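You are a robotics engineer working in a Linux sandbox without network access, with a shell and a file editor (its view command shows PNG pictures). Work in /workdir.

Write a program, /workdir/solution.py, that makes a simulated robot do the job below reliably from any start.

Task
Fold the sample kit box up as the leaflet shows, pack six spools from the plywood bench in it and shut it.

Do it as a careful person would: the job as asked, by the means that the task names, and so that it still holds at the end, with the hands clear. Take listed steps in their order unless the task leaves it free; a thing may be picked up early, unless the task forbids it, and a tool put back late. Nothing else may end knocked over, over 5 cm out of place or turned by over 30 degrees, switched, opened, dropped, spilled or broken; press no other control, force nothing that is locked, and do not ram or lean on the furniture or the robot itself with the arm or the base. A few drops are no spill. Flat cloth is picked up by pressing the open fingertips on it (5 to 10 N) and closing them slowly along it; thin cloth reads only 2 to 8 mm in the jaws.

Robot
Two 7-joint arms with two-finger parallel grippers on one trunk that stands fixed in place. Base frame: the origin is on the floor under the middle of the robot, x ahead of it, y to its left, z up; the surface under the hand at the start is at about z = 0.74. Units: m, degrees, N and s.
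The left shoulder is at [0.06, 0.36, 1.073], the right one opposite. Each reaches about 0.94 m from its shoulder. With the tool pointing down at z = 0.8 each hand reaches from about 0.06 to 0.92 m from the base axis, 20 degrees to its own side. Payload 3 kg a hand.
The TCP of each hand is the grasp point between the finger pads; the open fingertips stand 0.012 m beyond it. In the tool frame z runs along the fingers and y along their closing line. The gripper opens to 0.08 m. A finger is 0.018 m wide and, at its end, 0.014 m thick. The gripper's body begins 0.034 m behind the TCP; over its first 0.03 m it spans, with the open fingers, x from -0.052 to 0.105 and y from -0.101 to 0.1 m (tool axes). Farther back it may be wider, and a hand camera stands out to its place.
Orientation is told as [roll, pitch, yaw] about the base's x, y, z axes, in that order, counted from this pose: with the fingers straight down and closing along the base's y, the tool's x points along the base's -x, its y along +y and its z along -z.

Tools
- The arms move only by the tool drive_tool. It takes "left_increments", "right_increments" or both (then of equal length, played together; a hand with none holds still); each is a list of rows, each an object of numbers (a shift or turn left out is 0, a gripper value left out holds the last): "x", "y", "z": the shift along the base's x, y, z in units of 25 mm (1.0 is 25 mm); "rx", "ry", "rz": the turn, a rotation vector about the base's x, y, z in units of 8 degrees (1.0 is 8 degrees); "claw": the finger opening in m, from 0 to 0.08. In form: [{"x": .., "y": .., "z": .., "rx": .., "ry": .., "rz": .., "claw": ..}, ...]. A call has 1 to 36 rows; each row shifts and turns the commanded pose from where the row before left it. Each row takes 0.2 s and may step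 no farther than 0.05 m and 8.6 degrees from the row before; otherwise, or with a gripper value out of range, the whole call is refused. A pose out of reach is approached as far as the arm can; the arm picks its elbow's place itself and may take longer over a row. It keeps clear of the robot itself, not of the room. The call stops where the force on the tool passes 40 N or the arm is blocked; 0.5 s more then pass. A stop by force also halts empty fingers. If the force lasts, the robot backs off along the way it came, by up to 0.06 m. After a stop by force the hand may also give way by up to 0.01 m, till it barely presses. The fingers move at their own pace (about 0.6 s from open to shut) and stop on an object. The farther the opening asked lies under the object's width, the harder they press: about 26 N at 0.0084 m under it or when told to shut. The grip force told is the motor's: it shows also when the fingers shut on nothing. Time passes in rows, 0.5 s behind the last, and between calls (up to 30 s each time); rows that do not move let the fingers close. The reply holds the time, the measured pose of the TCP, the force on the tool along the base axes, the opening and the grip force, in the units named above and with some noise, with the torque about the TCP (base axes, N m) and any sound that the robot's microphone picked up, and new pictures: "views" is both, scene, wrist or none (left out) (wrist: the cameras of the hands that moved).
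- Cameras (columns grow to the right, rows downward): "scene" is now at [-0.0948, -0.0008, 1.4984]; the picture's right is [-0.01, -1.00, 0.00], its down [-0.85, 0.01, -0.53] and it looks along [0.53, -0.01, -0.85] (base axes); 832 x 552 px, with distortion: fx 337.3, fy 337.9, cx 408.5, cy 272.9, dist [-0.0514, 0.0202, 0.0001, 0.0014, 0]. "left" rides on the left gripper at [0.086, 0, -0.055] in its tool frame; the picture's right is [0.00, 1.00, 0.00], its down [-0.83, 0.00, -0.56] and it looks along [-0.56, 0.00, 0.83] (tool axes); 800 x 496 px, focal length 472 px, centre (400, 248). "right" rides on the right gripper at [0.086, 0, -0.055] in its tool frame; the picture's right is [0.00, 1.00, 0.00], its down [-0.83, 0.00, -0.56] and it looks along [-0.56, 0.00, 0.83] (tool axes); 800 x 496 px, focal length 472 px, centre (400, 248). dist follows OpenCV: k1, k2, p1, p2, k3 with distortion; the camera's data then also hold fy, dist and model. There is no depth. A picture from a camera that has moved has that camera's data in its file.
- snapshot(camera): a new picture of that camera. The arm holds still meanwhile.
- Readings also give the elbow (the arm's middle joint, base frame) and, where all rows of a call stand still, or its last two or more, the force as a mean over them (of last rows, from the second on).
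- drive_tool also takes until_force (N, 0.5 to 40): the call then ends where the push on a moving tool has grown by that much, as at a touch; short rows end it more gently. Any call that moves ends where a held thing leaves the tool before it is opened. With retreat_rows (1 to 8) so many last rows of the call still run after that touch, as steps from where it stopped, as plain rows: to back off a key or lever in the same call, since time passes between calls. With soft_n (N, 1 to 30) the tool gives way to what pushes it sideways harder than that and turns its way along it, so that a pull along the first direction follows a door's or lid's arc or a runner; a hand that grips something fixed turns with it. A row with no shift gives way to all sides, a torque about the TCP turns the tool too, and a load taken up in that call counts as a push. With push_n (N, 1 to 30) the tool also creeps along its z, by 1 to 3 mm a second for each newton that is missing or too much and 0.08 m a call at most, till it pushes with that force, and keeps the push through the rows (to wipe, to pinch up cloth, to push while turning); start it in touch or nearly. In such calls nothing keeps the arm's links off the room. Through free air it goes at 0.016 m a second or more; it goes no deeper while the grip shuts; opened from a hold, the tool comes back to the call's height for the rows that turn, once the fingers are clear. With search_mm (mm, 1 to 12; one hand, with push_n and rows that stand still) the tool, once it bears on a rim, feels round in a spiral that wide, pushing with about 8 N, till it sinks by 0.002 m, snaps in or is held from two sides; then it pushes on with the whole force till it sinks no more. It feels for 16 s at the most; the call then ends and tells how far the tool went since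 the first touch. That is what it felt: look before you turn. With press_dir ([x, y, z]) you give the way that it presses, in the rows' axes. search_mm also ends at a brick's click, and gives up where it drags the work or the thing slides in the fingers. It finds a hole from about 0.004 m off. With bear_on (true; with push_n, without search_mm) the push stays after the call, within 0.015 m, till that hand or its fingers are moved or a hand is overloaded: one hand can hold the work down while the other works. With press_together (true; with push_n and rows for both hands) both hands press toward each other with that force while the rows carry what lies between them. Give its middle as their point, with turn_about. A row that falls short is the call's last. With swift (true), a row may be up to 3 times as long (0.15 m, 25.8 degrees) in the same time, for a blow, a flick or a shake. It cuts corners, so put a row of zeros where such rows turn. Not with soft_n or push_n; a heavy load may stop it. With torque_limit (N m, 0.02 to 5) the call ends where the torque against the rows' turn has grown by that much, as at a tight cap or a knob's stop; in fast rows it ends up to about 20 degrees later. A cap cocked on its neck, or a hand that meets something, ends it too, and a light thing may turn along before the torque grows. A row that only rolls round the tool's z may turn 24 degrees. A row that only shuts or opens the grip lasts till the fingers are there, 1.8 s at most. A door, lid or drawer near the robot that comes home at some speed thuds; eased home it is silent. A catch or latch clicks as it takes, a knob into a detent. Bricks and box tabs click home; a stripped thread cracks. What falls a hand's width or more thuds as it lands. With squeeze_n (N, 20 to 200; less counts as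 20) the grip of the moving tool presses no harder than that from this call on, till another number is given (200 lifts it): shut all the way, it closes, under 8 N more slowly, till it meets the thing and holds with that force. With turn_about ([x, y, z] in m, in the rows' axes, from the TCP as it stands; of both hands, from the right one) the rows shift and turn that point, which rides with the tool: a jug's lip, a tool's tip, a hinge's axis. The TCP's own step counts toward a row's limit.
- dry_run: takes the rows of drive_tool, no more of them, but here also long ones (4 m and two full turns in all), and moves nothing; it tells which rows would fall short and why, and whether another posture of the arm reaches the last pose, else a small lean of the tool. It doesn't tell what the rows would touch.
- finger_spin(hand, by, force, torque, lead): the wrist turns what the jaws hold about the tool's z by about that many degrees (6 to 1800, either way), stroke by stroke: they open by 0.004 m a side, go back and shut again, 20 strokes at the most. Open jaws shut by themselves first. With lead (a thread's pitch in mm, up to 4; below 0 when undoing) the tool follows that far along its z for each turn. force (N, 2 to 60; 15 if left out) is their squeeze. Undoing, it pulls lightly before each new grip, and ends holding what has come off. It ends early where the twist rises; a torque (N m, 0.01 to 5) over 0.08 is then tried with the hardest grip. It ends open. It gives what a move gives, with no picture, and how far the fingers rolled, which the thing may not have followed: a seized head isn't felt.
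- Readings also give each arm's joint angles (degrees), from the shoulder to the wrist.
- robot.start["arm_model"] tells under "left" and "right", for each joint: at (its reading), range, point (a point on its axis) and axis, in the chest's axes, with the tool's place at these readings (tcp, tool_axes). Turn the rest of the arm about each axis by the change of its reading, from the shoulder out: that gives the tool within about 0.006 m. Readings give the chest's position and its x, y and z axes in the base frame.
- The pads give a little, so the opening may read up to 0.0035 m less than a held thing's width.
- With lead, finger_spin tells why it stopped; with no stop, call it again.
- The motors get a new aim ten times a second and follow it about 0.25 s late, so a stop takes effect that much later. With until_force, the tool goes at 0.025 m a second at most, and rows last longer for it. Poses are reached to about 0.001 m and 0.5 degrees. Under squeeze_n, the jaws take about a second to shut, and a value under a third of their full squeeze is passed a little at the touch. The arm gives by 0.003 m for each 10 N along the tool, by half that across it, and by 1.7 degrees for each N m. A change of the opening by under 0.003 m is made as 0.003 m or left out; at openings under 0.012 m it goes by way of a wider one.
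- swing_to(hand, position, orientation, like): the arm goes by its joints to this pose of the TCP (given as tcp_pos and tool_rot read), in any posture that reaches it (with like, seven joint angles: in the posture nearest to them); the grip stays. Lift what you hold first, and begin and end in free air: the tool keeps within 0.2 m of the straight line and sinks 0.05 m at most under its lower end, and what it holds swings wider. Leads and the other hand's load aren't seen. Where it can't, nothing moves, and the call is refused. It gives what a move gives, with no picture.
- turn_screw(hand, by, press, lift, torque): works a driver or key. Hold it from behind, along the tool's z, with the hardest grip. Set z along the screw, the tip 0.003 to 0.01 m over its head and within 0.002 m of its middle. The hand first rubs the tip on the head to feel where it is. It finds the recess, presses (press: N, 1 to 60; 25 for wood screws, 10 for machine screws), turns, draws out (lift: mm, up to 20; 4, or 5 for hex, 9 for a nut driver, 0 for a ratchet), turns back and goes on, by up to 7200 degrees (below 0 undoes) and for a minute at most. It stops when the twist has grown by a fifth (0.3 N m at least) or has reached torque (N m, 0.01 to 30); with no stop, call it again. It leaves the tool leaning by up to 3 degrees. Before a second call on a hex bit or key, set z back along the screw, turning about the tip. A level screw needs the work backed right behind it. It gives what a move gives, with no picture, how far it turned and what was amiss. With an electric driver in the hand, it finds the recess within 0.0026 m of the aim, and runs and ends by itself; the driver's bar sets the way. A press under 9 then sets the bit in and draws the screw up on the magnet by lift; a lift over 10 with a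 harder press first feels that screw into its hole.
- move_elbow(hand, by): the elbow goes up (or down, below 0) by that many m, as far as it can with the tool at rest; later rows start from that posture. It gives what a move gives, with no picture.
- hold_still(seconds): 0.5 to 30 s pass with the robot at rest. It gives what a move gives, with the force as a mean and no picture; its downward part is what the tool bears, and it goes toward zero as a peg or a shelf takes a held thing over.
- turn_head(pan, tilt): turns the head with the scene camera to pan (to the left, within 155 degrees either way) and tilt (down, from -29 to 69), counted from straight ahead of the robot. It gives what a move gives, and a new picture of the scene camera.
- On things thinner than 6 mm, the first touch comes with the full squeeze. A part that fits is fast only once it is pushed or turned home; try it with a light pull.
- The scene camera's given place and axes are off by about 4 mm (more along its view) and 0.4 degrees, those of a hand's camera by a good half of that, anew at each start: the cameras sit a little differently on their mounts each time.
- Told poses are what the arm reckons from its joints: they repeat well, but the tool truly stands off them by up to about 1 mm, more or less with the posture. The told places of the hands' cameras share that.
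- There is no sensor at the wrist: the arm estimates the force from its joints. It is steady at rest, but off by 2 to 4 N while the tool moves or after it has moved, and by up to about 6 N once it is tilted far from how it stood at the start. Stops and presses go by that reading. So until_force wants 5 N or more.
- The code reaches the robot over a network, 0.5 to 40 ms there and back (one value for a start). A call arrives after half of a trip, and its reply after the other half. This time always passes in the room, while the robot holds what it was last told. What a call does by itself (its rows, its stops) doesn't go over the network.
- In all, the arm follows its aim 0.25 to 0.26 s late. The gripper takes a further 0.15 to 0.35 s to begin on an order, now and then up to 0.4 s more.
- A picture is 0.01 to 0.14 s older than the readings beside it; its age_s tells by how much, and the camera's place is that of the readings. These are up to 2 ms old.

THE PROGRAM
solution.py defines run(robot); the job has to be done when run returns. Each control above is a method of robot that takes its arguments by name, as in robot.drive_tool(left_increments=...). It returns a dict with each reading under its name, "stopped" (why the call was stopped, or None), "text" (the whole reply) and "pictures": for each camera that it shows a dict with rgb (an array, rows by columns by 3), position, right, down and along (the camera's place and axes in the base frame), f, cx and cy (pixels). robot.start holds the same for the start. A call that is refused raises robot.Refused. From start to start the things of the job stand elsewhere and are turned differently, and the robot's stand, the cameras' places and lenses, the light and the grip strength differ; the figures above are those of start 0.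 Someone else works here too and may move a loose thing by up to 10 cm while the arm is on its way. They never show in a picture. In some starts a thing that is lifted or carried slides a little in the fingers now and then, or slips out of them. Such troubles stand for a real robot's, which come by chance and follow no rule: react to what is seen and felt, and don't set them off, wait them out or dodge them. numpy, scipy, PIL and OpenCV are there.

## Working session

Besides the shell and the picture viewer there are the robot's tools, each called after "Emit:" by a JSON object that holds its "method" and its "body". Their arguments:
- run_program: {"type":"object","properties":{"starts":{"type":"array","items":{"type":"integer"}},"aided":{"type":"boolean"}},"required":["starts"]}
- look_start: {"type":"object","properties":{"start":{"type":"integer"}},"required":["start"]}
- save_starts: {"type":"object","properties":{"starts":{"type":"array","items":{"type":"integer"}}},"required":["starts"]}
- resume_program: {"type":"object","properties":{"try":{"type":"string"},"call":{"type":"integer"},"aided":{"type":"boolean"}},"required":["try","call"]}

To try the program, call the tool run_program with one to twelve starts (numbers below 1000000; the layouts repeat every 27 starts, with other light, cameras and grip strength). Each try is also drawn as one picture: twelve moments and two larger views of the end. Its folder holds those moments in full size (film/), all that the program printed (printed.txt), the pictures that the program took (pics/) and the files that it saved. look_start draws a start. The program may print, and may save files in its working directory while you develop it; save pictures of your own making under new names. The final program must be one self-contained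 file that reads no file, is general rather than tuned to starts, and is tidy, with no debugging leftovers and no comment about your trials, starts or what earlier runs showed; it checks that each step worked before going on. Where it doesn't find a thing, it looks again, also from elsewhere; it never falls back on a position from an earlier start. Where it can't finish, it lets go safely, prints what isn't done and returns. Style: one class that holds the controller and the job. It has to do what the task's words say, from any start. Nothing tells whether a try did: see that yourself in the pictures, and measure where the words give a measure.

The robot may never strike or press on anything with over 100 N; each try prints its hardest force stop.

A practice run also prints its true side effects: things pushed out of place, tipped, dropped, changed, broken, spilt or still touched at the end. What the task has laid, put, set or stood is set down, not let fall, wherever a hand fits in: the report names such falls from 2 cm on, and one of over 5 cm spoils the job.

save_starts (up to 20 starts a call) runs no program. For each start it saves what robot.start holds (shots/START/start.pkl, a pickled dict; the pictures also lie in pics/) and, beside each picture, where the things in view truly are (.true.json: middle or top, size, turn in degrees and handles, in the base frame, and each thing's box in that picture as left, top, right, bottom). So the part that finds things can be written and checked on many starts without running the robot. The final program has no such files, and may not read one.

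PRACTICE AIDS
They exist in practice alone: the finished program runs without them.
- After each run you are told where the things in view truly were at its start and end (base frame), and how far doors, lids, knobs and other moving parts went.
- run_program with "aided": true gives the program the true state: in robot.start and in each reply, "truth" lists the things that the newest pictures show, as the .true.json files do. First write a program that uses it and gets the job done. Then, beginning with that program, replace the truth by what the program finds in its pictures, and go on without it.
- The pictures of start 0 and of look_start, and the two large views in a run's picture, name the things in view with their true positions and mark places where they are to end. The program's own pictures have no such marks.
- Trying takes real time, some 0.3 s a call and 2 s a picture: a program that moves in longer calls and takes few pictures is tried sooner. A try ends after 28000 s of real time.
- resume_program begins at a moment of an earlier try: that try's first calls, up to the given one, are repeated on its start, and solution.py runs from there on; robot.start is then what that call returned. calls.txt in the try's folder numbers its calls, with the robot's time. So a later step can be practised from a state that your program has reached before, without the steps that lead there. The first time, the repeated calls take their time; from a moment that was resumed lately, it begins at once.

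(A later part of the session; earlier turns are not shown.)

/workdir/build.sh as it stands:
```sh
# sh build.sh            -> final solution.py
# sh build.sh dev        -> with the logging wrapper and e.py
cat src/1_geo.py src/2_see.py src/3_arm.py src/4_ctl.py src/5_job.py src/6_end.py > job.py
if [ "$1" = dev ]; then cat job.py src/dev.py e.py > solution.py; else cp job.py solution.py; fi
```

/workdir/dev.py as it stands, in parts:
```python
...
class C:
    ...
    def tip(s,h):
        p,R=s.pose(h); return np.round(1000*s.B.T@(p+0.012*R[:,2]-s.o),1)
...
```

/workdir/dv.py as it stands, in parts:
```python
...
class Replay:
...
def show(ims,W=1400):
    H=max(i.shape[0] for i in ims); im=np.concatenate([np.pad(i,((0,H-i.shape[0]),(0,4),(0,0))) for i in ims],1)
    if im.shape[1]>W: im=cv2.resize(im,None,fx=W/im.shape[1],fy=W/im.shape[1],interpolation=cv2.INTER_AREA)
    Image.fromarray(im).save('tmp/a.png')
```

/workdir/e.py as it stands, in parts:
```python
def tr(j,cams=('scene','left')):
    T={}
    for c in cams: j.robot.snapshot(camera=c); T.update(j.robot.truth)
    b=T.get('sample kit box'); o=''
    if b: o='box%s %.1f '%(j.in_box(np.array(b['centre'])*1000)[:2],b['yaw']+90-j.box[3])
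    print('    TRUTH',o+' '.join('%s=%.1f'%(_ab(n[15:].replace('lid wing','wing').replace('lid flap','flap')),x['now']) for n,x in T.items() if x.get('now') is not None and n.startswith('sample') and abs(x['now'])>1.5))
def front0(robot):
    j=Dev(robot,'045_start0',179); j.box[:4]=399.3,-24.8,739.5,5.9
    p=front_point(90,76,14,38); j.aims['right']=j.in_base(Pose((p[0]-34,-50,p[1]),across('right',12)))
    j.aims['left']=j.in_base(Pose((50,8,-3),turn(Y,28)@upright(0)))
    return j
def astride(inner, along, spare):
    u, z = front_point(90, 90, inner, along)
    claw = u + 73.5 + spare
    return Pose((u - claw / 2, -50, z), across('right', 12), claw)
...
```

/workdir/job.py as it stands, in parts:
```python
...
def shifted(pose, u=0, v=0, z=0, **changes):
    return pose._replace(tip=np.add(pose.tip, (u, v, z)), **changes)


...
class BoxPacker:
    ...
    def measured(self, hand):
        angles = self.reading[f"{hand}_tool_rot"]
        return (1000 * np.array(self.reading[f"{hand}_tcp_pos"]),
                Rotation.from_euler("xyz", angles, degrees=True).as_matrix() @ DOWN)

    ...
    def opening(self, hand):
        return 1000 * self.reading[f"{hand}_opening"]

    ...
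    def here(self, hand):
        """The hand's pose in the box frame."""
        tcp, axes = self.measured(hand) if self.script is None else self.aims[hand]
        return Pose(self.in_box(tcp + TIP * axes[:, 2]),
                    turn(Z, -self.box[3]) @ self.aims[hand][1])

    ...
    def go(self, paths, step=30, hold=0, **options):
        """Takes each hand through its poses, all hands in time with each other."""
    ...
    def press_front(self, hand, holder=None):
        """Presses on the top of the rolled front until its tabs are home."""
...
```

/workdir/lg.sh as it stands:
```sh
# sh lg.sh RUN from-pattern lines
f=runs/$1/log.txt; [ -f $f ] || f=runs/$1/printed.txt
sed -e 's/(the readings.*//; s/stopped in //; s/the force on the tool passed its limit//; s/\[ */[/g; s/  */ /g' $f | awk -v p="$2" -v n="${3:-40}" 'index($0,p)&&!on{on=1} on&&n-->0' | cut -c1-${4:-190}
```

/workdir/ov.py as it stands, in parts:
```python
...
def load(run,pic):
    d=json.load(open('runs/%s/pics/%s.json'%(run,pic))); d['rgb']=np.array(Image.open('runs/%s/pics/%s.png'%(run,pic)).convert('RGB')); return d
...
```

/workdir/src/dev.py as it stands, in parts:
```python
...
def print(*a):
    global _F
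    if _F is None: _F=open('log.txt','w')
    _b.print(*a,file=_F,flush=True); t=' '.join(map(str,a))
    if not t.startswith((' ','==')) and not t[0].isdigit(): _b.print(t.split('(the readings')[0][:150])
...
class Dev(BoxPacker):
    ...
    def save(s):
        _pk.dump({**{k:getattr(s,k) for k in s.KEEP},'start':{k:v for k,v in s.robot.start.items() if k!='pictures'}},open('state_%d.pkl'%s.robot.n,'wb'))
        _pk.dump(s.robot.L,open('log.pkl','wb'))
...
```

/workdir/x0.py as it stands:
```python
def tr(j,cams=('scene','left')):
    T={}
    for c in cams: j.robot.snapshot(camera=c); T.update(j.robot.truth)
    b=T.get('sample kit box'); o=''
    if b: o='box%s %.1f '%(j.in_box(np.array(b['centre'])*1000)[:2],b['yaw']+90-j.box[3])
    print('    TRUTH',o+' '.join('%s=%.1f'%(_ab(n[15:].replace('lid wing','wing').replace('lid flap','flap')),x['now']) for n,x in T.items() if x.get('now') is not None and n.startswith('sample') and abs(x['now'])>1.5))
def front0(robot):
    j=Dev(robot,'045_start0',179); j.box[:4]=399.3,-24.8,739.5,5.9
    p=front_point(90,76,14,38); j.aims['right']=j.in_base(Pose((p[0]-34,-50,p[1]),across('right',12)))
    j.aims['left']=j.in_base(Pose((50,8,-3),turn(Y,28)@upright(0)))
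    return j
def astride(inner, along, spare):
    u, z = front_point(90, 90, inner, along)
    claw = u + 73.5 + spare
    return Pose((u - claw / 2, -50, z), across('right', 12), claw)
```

View /workdir/runs/045_start3/film.png

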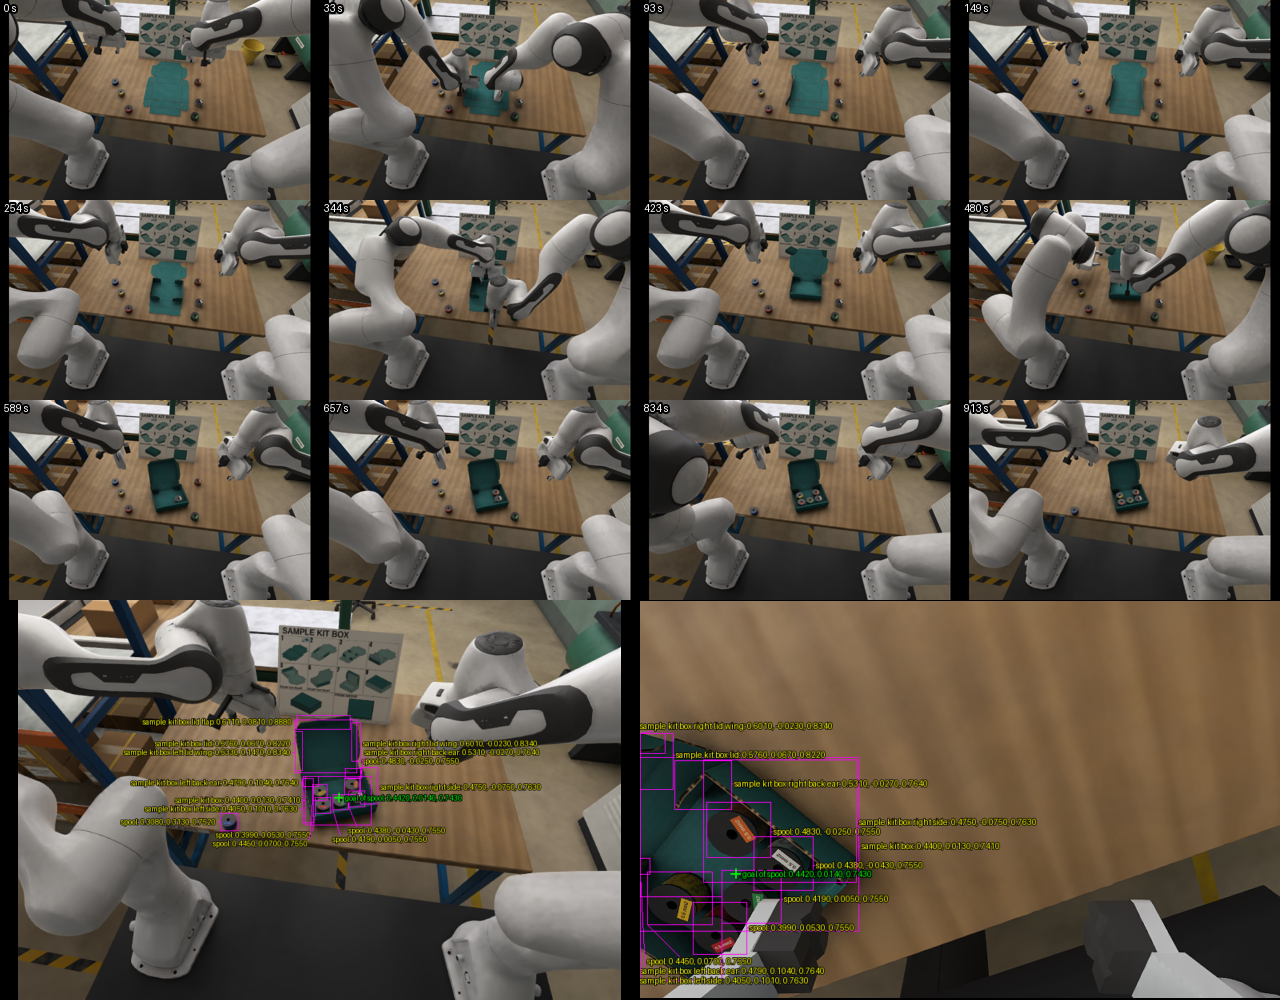

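```bash
cd /workdir; sh lg.sh 045_start3 "500 t871" 30 220; python3 - <<'E'
import pickle
L=pickle.load(open('runs/045_start3/log.pkl','rb'))
for n,name,k,d in L:
    if n in (467,): print([l for l in d['text'].split('\n') if not l.startswith(('left_','right_','chest'))], d['stopped'])
    if n>=501 and name!='snapshot': print(n,name,{a:(b if a in('like','hand','orientation','position') else len(b)) for a,b in k.items()} if name=='swing_to' else '',d['left_joint angles'],d['right_joint angles'])
import numpy as np
st=pickle.load(open('runs/045_start3/state_515.pkl','rb')); print(st['start']['arm_model']['left']['range'],st['parks'])
E
tail -22 runs/045_start3/calls.txt | tr '\n' ';'
```

```text
500 t871 L[120. 219.9 238.2] F[-2 -1 2] o80.1 R[-63.9 -241.7 238. ] F[-1 -2 -2] o79.8 
 move_spool['right', [314.0, 318.0, 763.0], [27.0, 0.0, 27.0], 135, 135, 14] merits[-17, -30, -16, -47, -3, -3, 15]
503 t883 L[145.6 284.9 238.4] F[-2 0 1] o80.1 R[-3.8 328.6 99.2] F[-1 -1 -1] o57.7 
505 t885 R[-4.6 326.5 35.3] F[-1 -2 -1] o57.7 
506 t887 R[-5.4 326.7 13.6] F[0 -1 -3] o57.7 
507 t888 R[-5.4 326.6 13.6] F[0 -1 -3] o42.9 
508 t890 R[-12.6 326.7 67.4] F[-1 0 -2] o42.9 right hand out of reach, approached as far as the arm can: row 5 (row 5: the arm would meet the other arm; short by 0.009 m and 0.0 degrees) 
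packing spool 6: a pose was out of reach
509 t894 L[146.5 286.2 289.5] F[-3 1 1] o80.1 
510 t897 R[-13.7 327.5 74.1] F[-1 -1 -1] o52.8 right hand out of reach, approached as far as the arm can: row 9 (row 9: the arm would meet the other arm; short by 0.007 m and 0.0 degrees) 
While backing off: a pose was out of reach
511 t900 L[146. 286.6 341.1] F[-1 -1 1] o80.1 
512 t903 R[-14.6 327.6 80.2] F[-3 -2 -3] o62.9 right hand out of reach, approached as far as the arm can: row 9 (row 9: the arm would meet the other arm; short by 0.007 m and 0.0 degrees) 
While backing off: a pose was out of reach
513 t906 L[146. 286.6 392.7] F[-1 1 0] o80.1 
514 t908 R[-15.3 329.3 87.3] F[-1 -1 -3] o72.8 right hand out of reach, approached as far as the arm can: row 9 (row 9: the arm would meet the other arm; short by 0.007 m and 0.0 degrees) 
While backing off: a pose was out of reach
 REFUSED swing_to it found no way there; nothing moved
While looking: it found no way there; nothing moved
 REFUSED swing_to it found no way there; nothing moved
While looking: it found no way there; nothing moved
 REFUSED swing_to it found no way there; nothing moved
While looking: it found no way there; nothing moved
515 t913 L[120.4 221.4 237.5] F[-1 1 2] o80.1 R[-61.5 -244.7 237.9] F[-1 -1 -2] o72.8 
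Not done: packing spool 6, and all that follows it.
end call 515 t913 cpu79
['t: 810.2', 'left hand out of reach, approached as far as the arm can: row 12 (row 12: joint 4 at its end (1 is at the shoulder); short by 0.009 m and 0.0 degrees)', "left joints allow a turn about the tool's z of: [140.0, -180.0]", 'head pan, tilt: [8.3, 55.2]', 'stops so far: 5, the hardest at 40 N'] None
501 swing_to {'hand': 'left', 'position': [0.47, 0.2635890783601649, 0.9888926132455309], 'orientation': [0.0, 0.0, -23.384825677022125], 'like': [101.43739257129931, -85.14818759691163, -72.30683723206872, 141.39027925834094, -73.05219983823193, 97.05308448140477, 41.249344217062514]} [99.9, -81.3, -72.8, 141.8, -71.2, 93.2, 40.3] [1.8, -13.5, 12.6, 146.3, 14.6, 48.9, -107.5]
502 swing_to {'hand': 'right', 'position': [0.47, -0.23641092163983515, 0.9888926132455309], 'orientation': [0.0, 14.000000000000007, 156.61517432297788], 'like': [4.994035503636013, -18.423023105714947, 14.191379188975105, 154.59545411365542, -9.019925236434148, 33.20440781983123, -130.6138337366736]} [99.8, -81.3, -72.8, 141.9, -71.1, 93.2, 40.1] [4.1, -18.5, 15.1, 154.6, -8.1, 33.3, -131.4]
503 drive_tool  [88.7, -79.9, -72.2, 143.5, -69.7, 92.0, 30.6] [49.9, 52.6, 31.4, 78.6, -44.1, 62.8, -61.9]
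505 drive_tool  [88.6, -79.9, -72.3, 143.5, -69.8, 92.0, 30.5] [51.4, 58.3, 28.7, 77.4, -46.4, 58.2, -60.0]
506 drive_tool  [88.6, -79.9, -72.3, 143.5, -69.8, 92.0, 30.5] [52.2, 60.7, 27.8, 76.2, -47.1, 56.9, -59.5]
507 drive_tool  [88.6, -79.9, -72.3, 143.5, -69.8, 92.0, 30.5] [52.2, 60.6, 27.8, 76.3, -47.1, 56.9, -59.5]
508 drive_tool  [88.6, -79.9, -72.3, 143.5, -69.8, 92.0, 30.5] [50.8, 54.1, 29.8, 80.3, -45.0, 59.6, -60.1]
509 drive_tool  [88.0, -75.3, -65.8, 140.1, -62.1, 93.3, 28.6] [50.8, 54.1, 29.8, 80.3, -45.0, 59.6, -60.0]
510 drive_tool  [88.0, -75.3, -65.8, 140.1, -62.1, 93.3, 28.6] [50.7, 53.5, 30.0, 80.5, -44.7, 60.1, -60.2]
511 drive_tool  [87.0, -70.1, -60.0, 135.8, -54.8, 94.7, 26.2] [50.7, 53.5, 30.0, 80.5, -44.7, 60.1, -60.2]
512 drive_tool  [87.0, -70.0, -60.0, 135.8, -54.8, 94.7, 26.2] [50.6, 52.8, 30.3, 80.8, -44.4, 60.4, -60.2]
513 drive_tool  [86.0, -64.8, -55.1, 130.3, -48.3, 96.8, 23.4] [50.6, 52.8, 30.3, 80.8, -44.4, 60.4, -60.2]
514 drive_tool  [86.0, -64.8, -55.1, 130.3, -48.3, 96.8, 23.4] [50.6, 52.2, 30.5, 80.7, -44.1, 61.1, -60.5]
515 drive_tool  [93.8, -62.8, -73.5, 143.1, -60.8, 77.5, 34.2] [2.8, -18.4, 16.6, 154.4, -7.5, 33.3, -131.6]
[[-164.0, 164.0], [-99.0, 99.0], [-164.0, 164.0], [6.0, 174.0], [-164.0, 164.0], [-33.0, 179.0], [-209.0, 119.0]] {'left': array([470.        , 263.58907836, 988.89261325]), 'right': array([ 470.        , -236.41092164,  988.89261325])}
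494 867.1 s swing_to;495 868.4 s swing_to;496 869.6 s drive_tool;497 869.6 s snapshot;498 869.7 s snapshot;499 869.7 s snapshot;500 871.2 s drive_tool;501 877.8 s swing_to;502 879.0 s swing_to;503 883.1 s drive_tool;504 883.1 s snapshot;505 885.1 s drive_tool;506 886.6 s drive_tool;507 888.2 s drive_tool;508 889.8 s drive_tool;509 893.8 s drive_tool;510 896.6 s drive_tool;511 899.9 s drive_tool;512 902.6 s drive_tool;513 906.0 s drive_tool;514 908.5 s drive_tool;515 913.2 s drive_tool;
```

```bash
cd /workdir; sh lg.sh 045_start3 "== raising" 38 200; sh lg.sh 045_start3 "311 t548" 8 200; grep -n "wing" runs/04[23]_start0/printed.txt | head -5 | cut -c1-200; grep -o "[lr][l]*w=[0-9.]*" runs/043_start0/printed.txt | tr '\n' ' '
```

```text
== raising the back wall (call 228, t390)
 raise_back['left'] merits[25]
230 t397 L[156. 164.8 123.4] F[0 -2 4] o0.0 R[-68.6 -10.6 79.7] F[0 -2 0] o30.4 
 fit@233 ok 519/550 [510.7 37.4 738.9 2.5] err[0.7 -0.6 -0.5] t0 !TOP=88(70) !IN=91(105) !lbe=87(80)
234 t400 L[156.2 165.2 73.9] F[-1 -3 3] o0.0 R[-68.4 -10.2 19.5] F[-1 -2 -2] o9.1 
235 t402 R[-76.5 -10.4 20.4] F[0 -1 -3] o9.1 
236 t403 L[155.8 109.8 73.5] F[-1 -2 3] o0.0 
237 t405 L[149.6 109.8 77. ] F[1 -3 -1] o0.0 R[-68.8 -9.3 21. ] F[-5 0 7] o11.4 
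238 t408 L[73. 110.1 95.9] F[3 -3 2] o0.0 
239 t411 wait 
240 t414 L[169.9 164.6 60.6] F[0 -2 2] o0.0 
241 t416 L[170.8 164.7 110.7] F[0 -3 2] o0.0 R[-69. -10.7 89.9] F[-1 -2 -2] o30.2 
242 t418 L[14.1 239.7 246.1] F[1 -2 2] o0.0 R[-12.1 -246.9 238.2] F[0 -2 -3] o30.2 
244 t423 L[10.1 250. 238.8] F[-2 -1 2] o80.1 R[-11.3 -249.5 238.2] F[-2 -2 -2] o80.1 
 fit@247 ok*** 951/1050 [510.1 37.3 738.9 1.9] err[-0.9 0.3 -0.1] t0 !TOP=88(75) BW=43(?)[46/54] LID=1(0)[11/21]
248 t424 L[8.5 248.5 238.9] F[-2 -1 1] o80.1 R[-8.4 -248.1 238. ] F[-2 -2 -2] o80.1 
== folding a wing of the lid (call 248, t424)
 fold_wing['right', 0] merits[25]
252 t435 L[-30.7 12.2 84.6] F[-1 -1 1] o69.9 R[168.5 -160.7 112.6] F[-1 -4 -3] o0.0 
 fit@255 ok 330/366 [510.7 38.1 738.9 2.1] err[-0.3 1.1 0.1] t0 !TOP=88(75) !IN=91(104)
256 t438 L[-29.9 12.1 5.1] F[-8 2 26] o69.9 R[168.2 -110. 63.9] F[-1 -5 -4] o0.0 
257 t441 (l F[-7 2 25]) R[79.6 -110.4 96.8] F[1 -4 -6] o0.0 
258 t445 (l F[-5 3 27]) R[65.3 -96. 97.5] F[-3 -8 -1] o39.8 
259 t448 (l F[-5 4 27]) R[66.2 -74.2 97.4] F[0 -12 -1] o16.9 
260 t450 (l F[-5 5 27]) R[66.7 -73.6 97.4] F[2 -10 0] o12.5 
261 t454 wait (l F[-5 4 27]) (r F[2 -9 -2]) 
262 t456 (l F[-5 4 27]) R[76.4 -149.1 97. ] F[-2 -3 -4] o80.1 
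263 t457 L[-29.4 12.1 90.2] F[-2 -1 1] o69.9 
264 t459 L[9.7 248.7 238.5] F[-1 -1 1] o69.9 R[-10. -238.3 249.3] F[-1 -3 -5] o80.1 
267 t466 L[8.4 249. 238.3] F[-3 -1 0] o80.1 R[-9.7 -250.8 237.9] F[-2 -1 -3] o80.1 
 fit@270 ok*** 1006/1108 [507.7 43.1 738.9 3.4] err[-0.3 0.1 0.4] t0 BW=43(?)[48/56] LID=3(3)[12/26] lw=1(1)[126/136] rw=81(81)[119/128]
271 t468 L[16.6 242.5 238.4] F[-2 -1 0] o80.1 R[-12.6 -253.7 238. ] F[-1 -2 -3] o80.1 
272 t469 L[14.1 248.4 238.2] F[-2 -2 2] o80.1 R[-14.7 -248.5 237.8] F[-1 -2 -2] o80.1 
== folding the flap (call 272, t469)
 fold_flap['right', 'left'] merits[25]
277 t480 L[150.1 165. 115.4] F[-1 -3 2] o80.1 R[-30. -11.7 84.9] F[0 -1 -1] o69.9 
 fit@280 ok 590/647 [508.8 42.3 738.9 3.4] err[0.8 -0.7 0.4] t0 !TOP=88(75) !IN=91(104)
281 t484 L[150. 92.2 85.2] F[1 -3 2] o80.1 R[-29.5 -12.4 5.5] F[-6 -7 20] o69.7 
311 t548 L[68.6 125.2 102.6] F[-1 -3 2] o22.1 
312 t551 R[-36.4 -11.2 66.9] F[-1 -1 -1] o80.1 
313 t554 L[84.2 227.8 249. ] F[-1 -3 2] o22.1 R[-44. -245.7 247.3] F[-2 -1 -2] o80.1 
316 t561 L[82. 237. 238.2] F[-2 0 2] o79.8 R[-46.8 -246.4 237.9] F[-1 -1 -3] o80.1 
 fit@319 ok*** 996/1220 [439.8 13.5 738.9 21.6] err[-0.2 0.5 -0.4] t0 BW=45(?)[43/54] LID=4(4)[45/54] lw=86(86)[80/133] rw=81(80)[133/151]
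320 t563 L[123.6 227.9 238.2] F[-1 -1 0] o79.8 R[-61. -233.5 237.8] F[-1 -1 -3] o80.1 
321 t564 L[120.1 220. 238. ] F[-1 0 0] o79.8 R[-63.9 -241.4 238.2] F[-1 -1 -2] o80.1 
== packing spool 1 (call 321, t564)
llw=100.8 rlw=85.2 llw=100.8 rlw=85.2 llw=100.7 rlw=85.2 rlw=86.8 rlw=87.0 rlw=87.0 rlw=87.2 rlw=87.5 rlw=87.5 rlw=87.5 rlw=87.5 
```

```bash
cd /workdir; cat > x1.py <<'E'
def run(robot):
    j=front0(robot); h='right'
    j.go({h: [astride(0, 28, 3), astride(10, 30, 3)]}, step=3)
    j.go({h: [astride(inner, along, 3) for inner, along in ((20, 32), (30, 34), (40, 35), (50, 36), (60, 37), (66, 37))]}, step=3)
    j.go({h: [astride(66, 37, 0)._replace(claw=0, tip=astride(66,37,0).tip+np.array([-2,0,0]))]}, hold=3, squeeze_n=20); tr(j); print('   grip',j.reading['right_grasp_force'])
    home = astride(90, 36, 0)._replace(claw=0)
    j.go({h: [home]}, step=2, hold=3); tr(j); print('   grip',j.reading['right_grasp_force'])
    home=shifted(home,u=j.here(h).tip[0]-home.tip[0]-0.7)
    for d in (3,5,7,9):
        j.go({h:[shifted(home,z=-d)]},step=1,hold=1)
    free=shifted(j.here(h),claw=24)
    j.go({h:[free._replace(claw=0)]+[free]*3+[shifted(free,z=60)]},squeeze_n=200); tr(j)
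    j.press_front(h); tr(j)
    j.save()
E
cat x0.py x1.py > e.py; sh build.sh dev
```

```text
(no output)
```

Emit:
{"method": "resume_program", "body": {"try": "045_start0", "call": 179, "aided": true}}

```text
start 0: the program ran to its end; ended at 339 s after 19 calls; force stops 0; side effects: kit box is still touched; kit box left back ear is still touched; picture: runs/047_start0/film.png
truly, at the start (base frame, m): sample kit box middle [0.395, -0.022, 0.741], turned -84.0 degrees; spool middle [0.489, 0.175, 0.752], turned -54.0 degrees; sample kit box inside top [0.397, -0.022, 0.743], turned -84.0 degrees; spool middle [0.514, -0.206, 0.752], turned 40.0 degrees; spool middle [0.347, -0.218, 0.752], turned -11.0 degrees; spool middle [0.319, 0.225, 0.752], turned -96.0 degrees; spool middle [0.241, 0.185, 0.752], turned -72.0 degrees; spool middle [0.353, -0.297, 0.752], turned 38.0 degrees; sample kit box left lid wing middle [0.568, 0.102, 0.741], turned to 0.0 degrees (shut 90.0, open 0.0); sample kit box left back ear middle [0.476, 0.102, 0.741], turned to 0.0 degrees (shut 90.0, open 0.0); sample kit box right lid wing middle [0.589, -0.109, 0.741], turned to 0.0 degrees (shut 90.0, open 0.0); sample kit box right back ear middle [0.499, -0.128, 0.741], turned to 0.0 degrees (shut 90.0, open 0.0); sample kit box left side middle [0.383, 0.093, 0.741], turned to 0.0 degrees (shut 90.0, open 0.0); sample kit box lid middle [0.576, -0.004, 0.741], turned to 0.0 degrees (shut 90.0, open 0.0); sample kit box back wall middle [0.488, -0.013, 0.741], turned to -0.0 degrees (shut 90.0, open 0.0); sample kit box right side middle [0.407, -0.137, 0.741], turned to 0.0 degrees (shut 90.0, open 0.0)
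truly, at the end (base frame, m): sample kit box middle [0.4, -0.025, 0.741], turned -84.0 degrees; spool middle [0.489, 0.175, 0.752], turned -54.0 degrees; sample kit box inside top [0.402, -0.025, 0.743], turned -84.0 degrees; spool middle [0.319, 0.225, 0.752], turned -96.0 degrees; spool middle [0.241, 0.185, 0.752], turned -72.0 degrees; sample kit box back wall middle [0.493, -0.015, 0.741], turned to 0.2 degrees (shut 90.0, open 0.0); sample kit box left back ear middle [0.463, 0.052, 0.763], turned to 85.6 degrees (shut 90.0, open 0.0); sample kit box wall top middle [0.332, -0.032, 0.785], turned to 90.3 degrees (shut 90.0, open 0.0); sample kit box right back ear middle [0.477, -0.087, 0.763], turned to 85.7 degrees (shut 90.0, open 0.0); sample kit box right front ear middle [0.339, -0.099, 0.763], turned to 89.5 degrees (shut 90.0, open 0.0); sample kit box inner wall middle [0.336, -0.032, 0.763], turned to 88.8 degrees (shut 90.0, open 0.0); sample kit box front wall middle [0.329, -0.033, 0.763], turned to 89.3 degrees (shut 90.0, open 0.0); sample kit box left side middle [0.39, 0.069, 0.763], turned to 89.2 degrees (shut 90.0, open 0.0); sample kit box right side middle [0.41, -0.119, 0.763], turned to 89.2 degrees (shut 90.0, open 0.0); sample kit box lid middle [0.58, -0.006, 0.742], turned to -0.1 degrees (shut 90.0, open 0.0); sample kit box left lid wing middle [0.572, 0.099, 0.742], turned to 0.4 degrees (shut 90.0, open 0.0)
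truly, parts that move: sample kit box left lid wing turns from 90 (shut) to 0 (open) degrees: 0 at the start, 0 to 0.4 on the way, 0.4 at the end; sample kit box left back ear turns from 90 (shut) to 0 (open) degrees: 0 at the start, 0 to 85.6 on the way, 85.6 at the end; sample kit box right lid wing turns from 90 (shut) to 0 (open) degrees: 0 at the start, 0 to 0.5 on the way, 0.5 at the end; sample kit box right back ear turns from 90 (shut) to 0 (open) degrees: 0 at the start, 0 to 85.7 on the way, 85.7 at the end; sample kit box left side turns from 90 (shut) to 0 (open) degrees: 0 at the start, 0 to 89.2 on the way, 89.2 at the end; sample kit box lid turns from 90 (shut) to 0 (open) degrees: 0 at the start, -0.1 to 0 on the way, -0.1 at the end; sample kit box back wall turns from 90 (shut) to 0 (open) degrees: -0 at the start, -0 to 0.3 on the way, 0.2 at the end; sample kit box right side turns from 90 (shut) to 0 (open) degrees: 0 at the start, 0 to 89.2 on the way, 89.2 at the end
```

```bash
cd /workdir; sh lg.sh 047_start0 "" 60 230
```

```text
180 t321 (l F[1 4 30]) R[-55.7 -49.1 42.4] F[-2 -1 6] o39.7 
181 t324 (l F[1 4 30]) R[-61.8 -49.1 11.8] F[1 -1 2] o27.8 
182 t325 (l F[1 4 30]) R[-62.8 -49. 12. ] F[-2 0 2] o17.0 
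 TRUTH box[0.7 -0.3] 0.1 IN=91.8 FW=90.1 TOP=75.4 lbe=85.5 rbe=85.7 ls=88.6 lfe=89.7
 grip 16.8
185 t327 (l F[1 4 30]) R[-67.3 -49.2 11.7] F[1 1 11] o9.3 
 TRUTH box[0.7 -0.3] 0.1 FW=89.9 IN=109.1 TOP=71.1 lbe=85.5 rbe=85.7 ls=88.5 lfe=89.6
 grip 17.7
188 t329 (l F[1 3 30]) R[-67.1 -49.3 10.8] F[-3 1 20] o9.3 
189 t330 (l F[1 4 30]) R[-67.4 -49.1 9.8] F[-3 1 22] o9.3 heard: click, click 
190 t331 (l F[1 3 30]) R[-67.3 -49.1 8. ] F[-3 0 23] o9.3 
191 t332 (l F[1 3 30]) R[-67.3 -49.2 5.7] F[-3 0 23] o9.3 
192 t334 (l F[1 4 30]) R[-67.8 -48.7 64.2] F[-1 0 -1] o24.3 
 TRUTH box[0.7 -0.3] 0.1 TOP=79.5 lbe=85.5 IN=99.4 FW=89.4 rbe=85.7 ls=88.5 lfe=89.5
195 t338 (l F[2 3 29]) R[-63.6 -44.6 48.1] F[-4 1 38] o0.0 
196 t339 (l F[1 4 30]) R[-63.7 -43.8 89.3] F[-1 0 0] o0.0 
 TRUTH box[0.7 -0.3] 0.1 lbe=85.5 TOP=90.3 rbe=85.7 IN=88.8 FW=89.3 ls=89.2 lfe=89.5
```

```bash
cd /workdir; python3 - <<'E'
import pickle
for n,name,k,d in pickle.load(open('runs/047_start0/log.pkl','rb')):
    if 'heard' in d: print(n,repr(d['heard']))
from dv import *
R=Replay('045_start3')
ns=[n for i,(n,name,k,d) in enumerate(R.L) if name=='snapshot' and R.L[i-1][1]=='drive_tool' and R.L[i+1][1]=='drive_tool' and 0.040<R.L[i-1][3][k['camera']+'_opening']<0.045] 
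print(ns,[R.pic[n] for n in ns])
show([np.array(Image.open('runs/045_start3/pics/%s.png'%R.pic[n]).convert('RGB')) for n in ns[:2]])
for n in ns: print([round(x*1000-738.9-12,1) for x in R.by[n+1][3][R.by[n][2]['camera']+'_tcp_pos']][2])
E
```

```text
189 'click, click'
[330, 368, 389, 409, 429] ['364_right', '403_right', '425_left', '445_right', '465_left']
17.4
16.7
17.1
16.8
16.5
```

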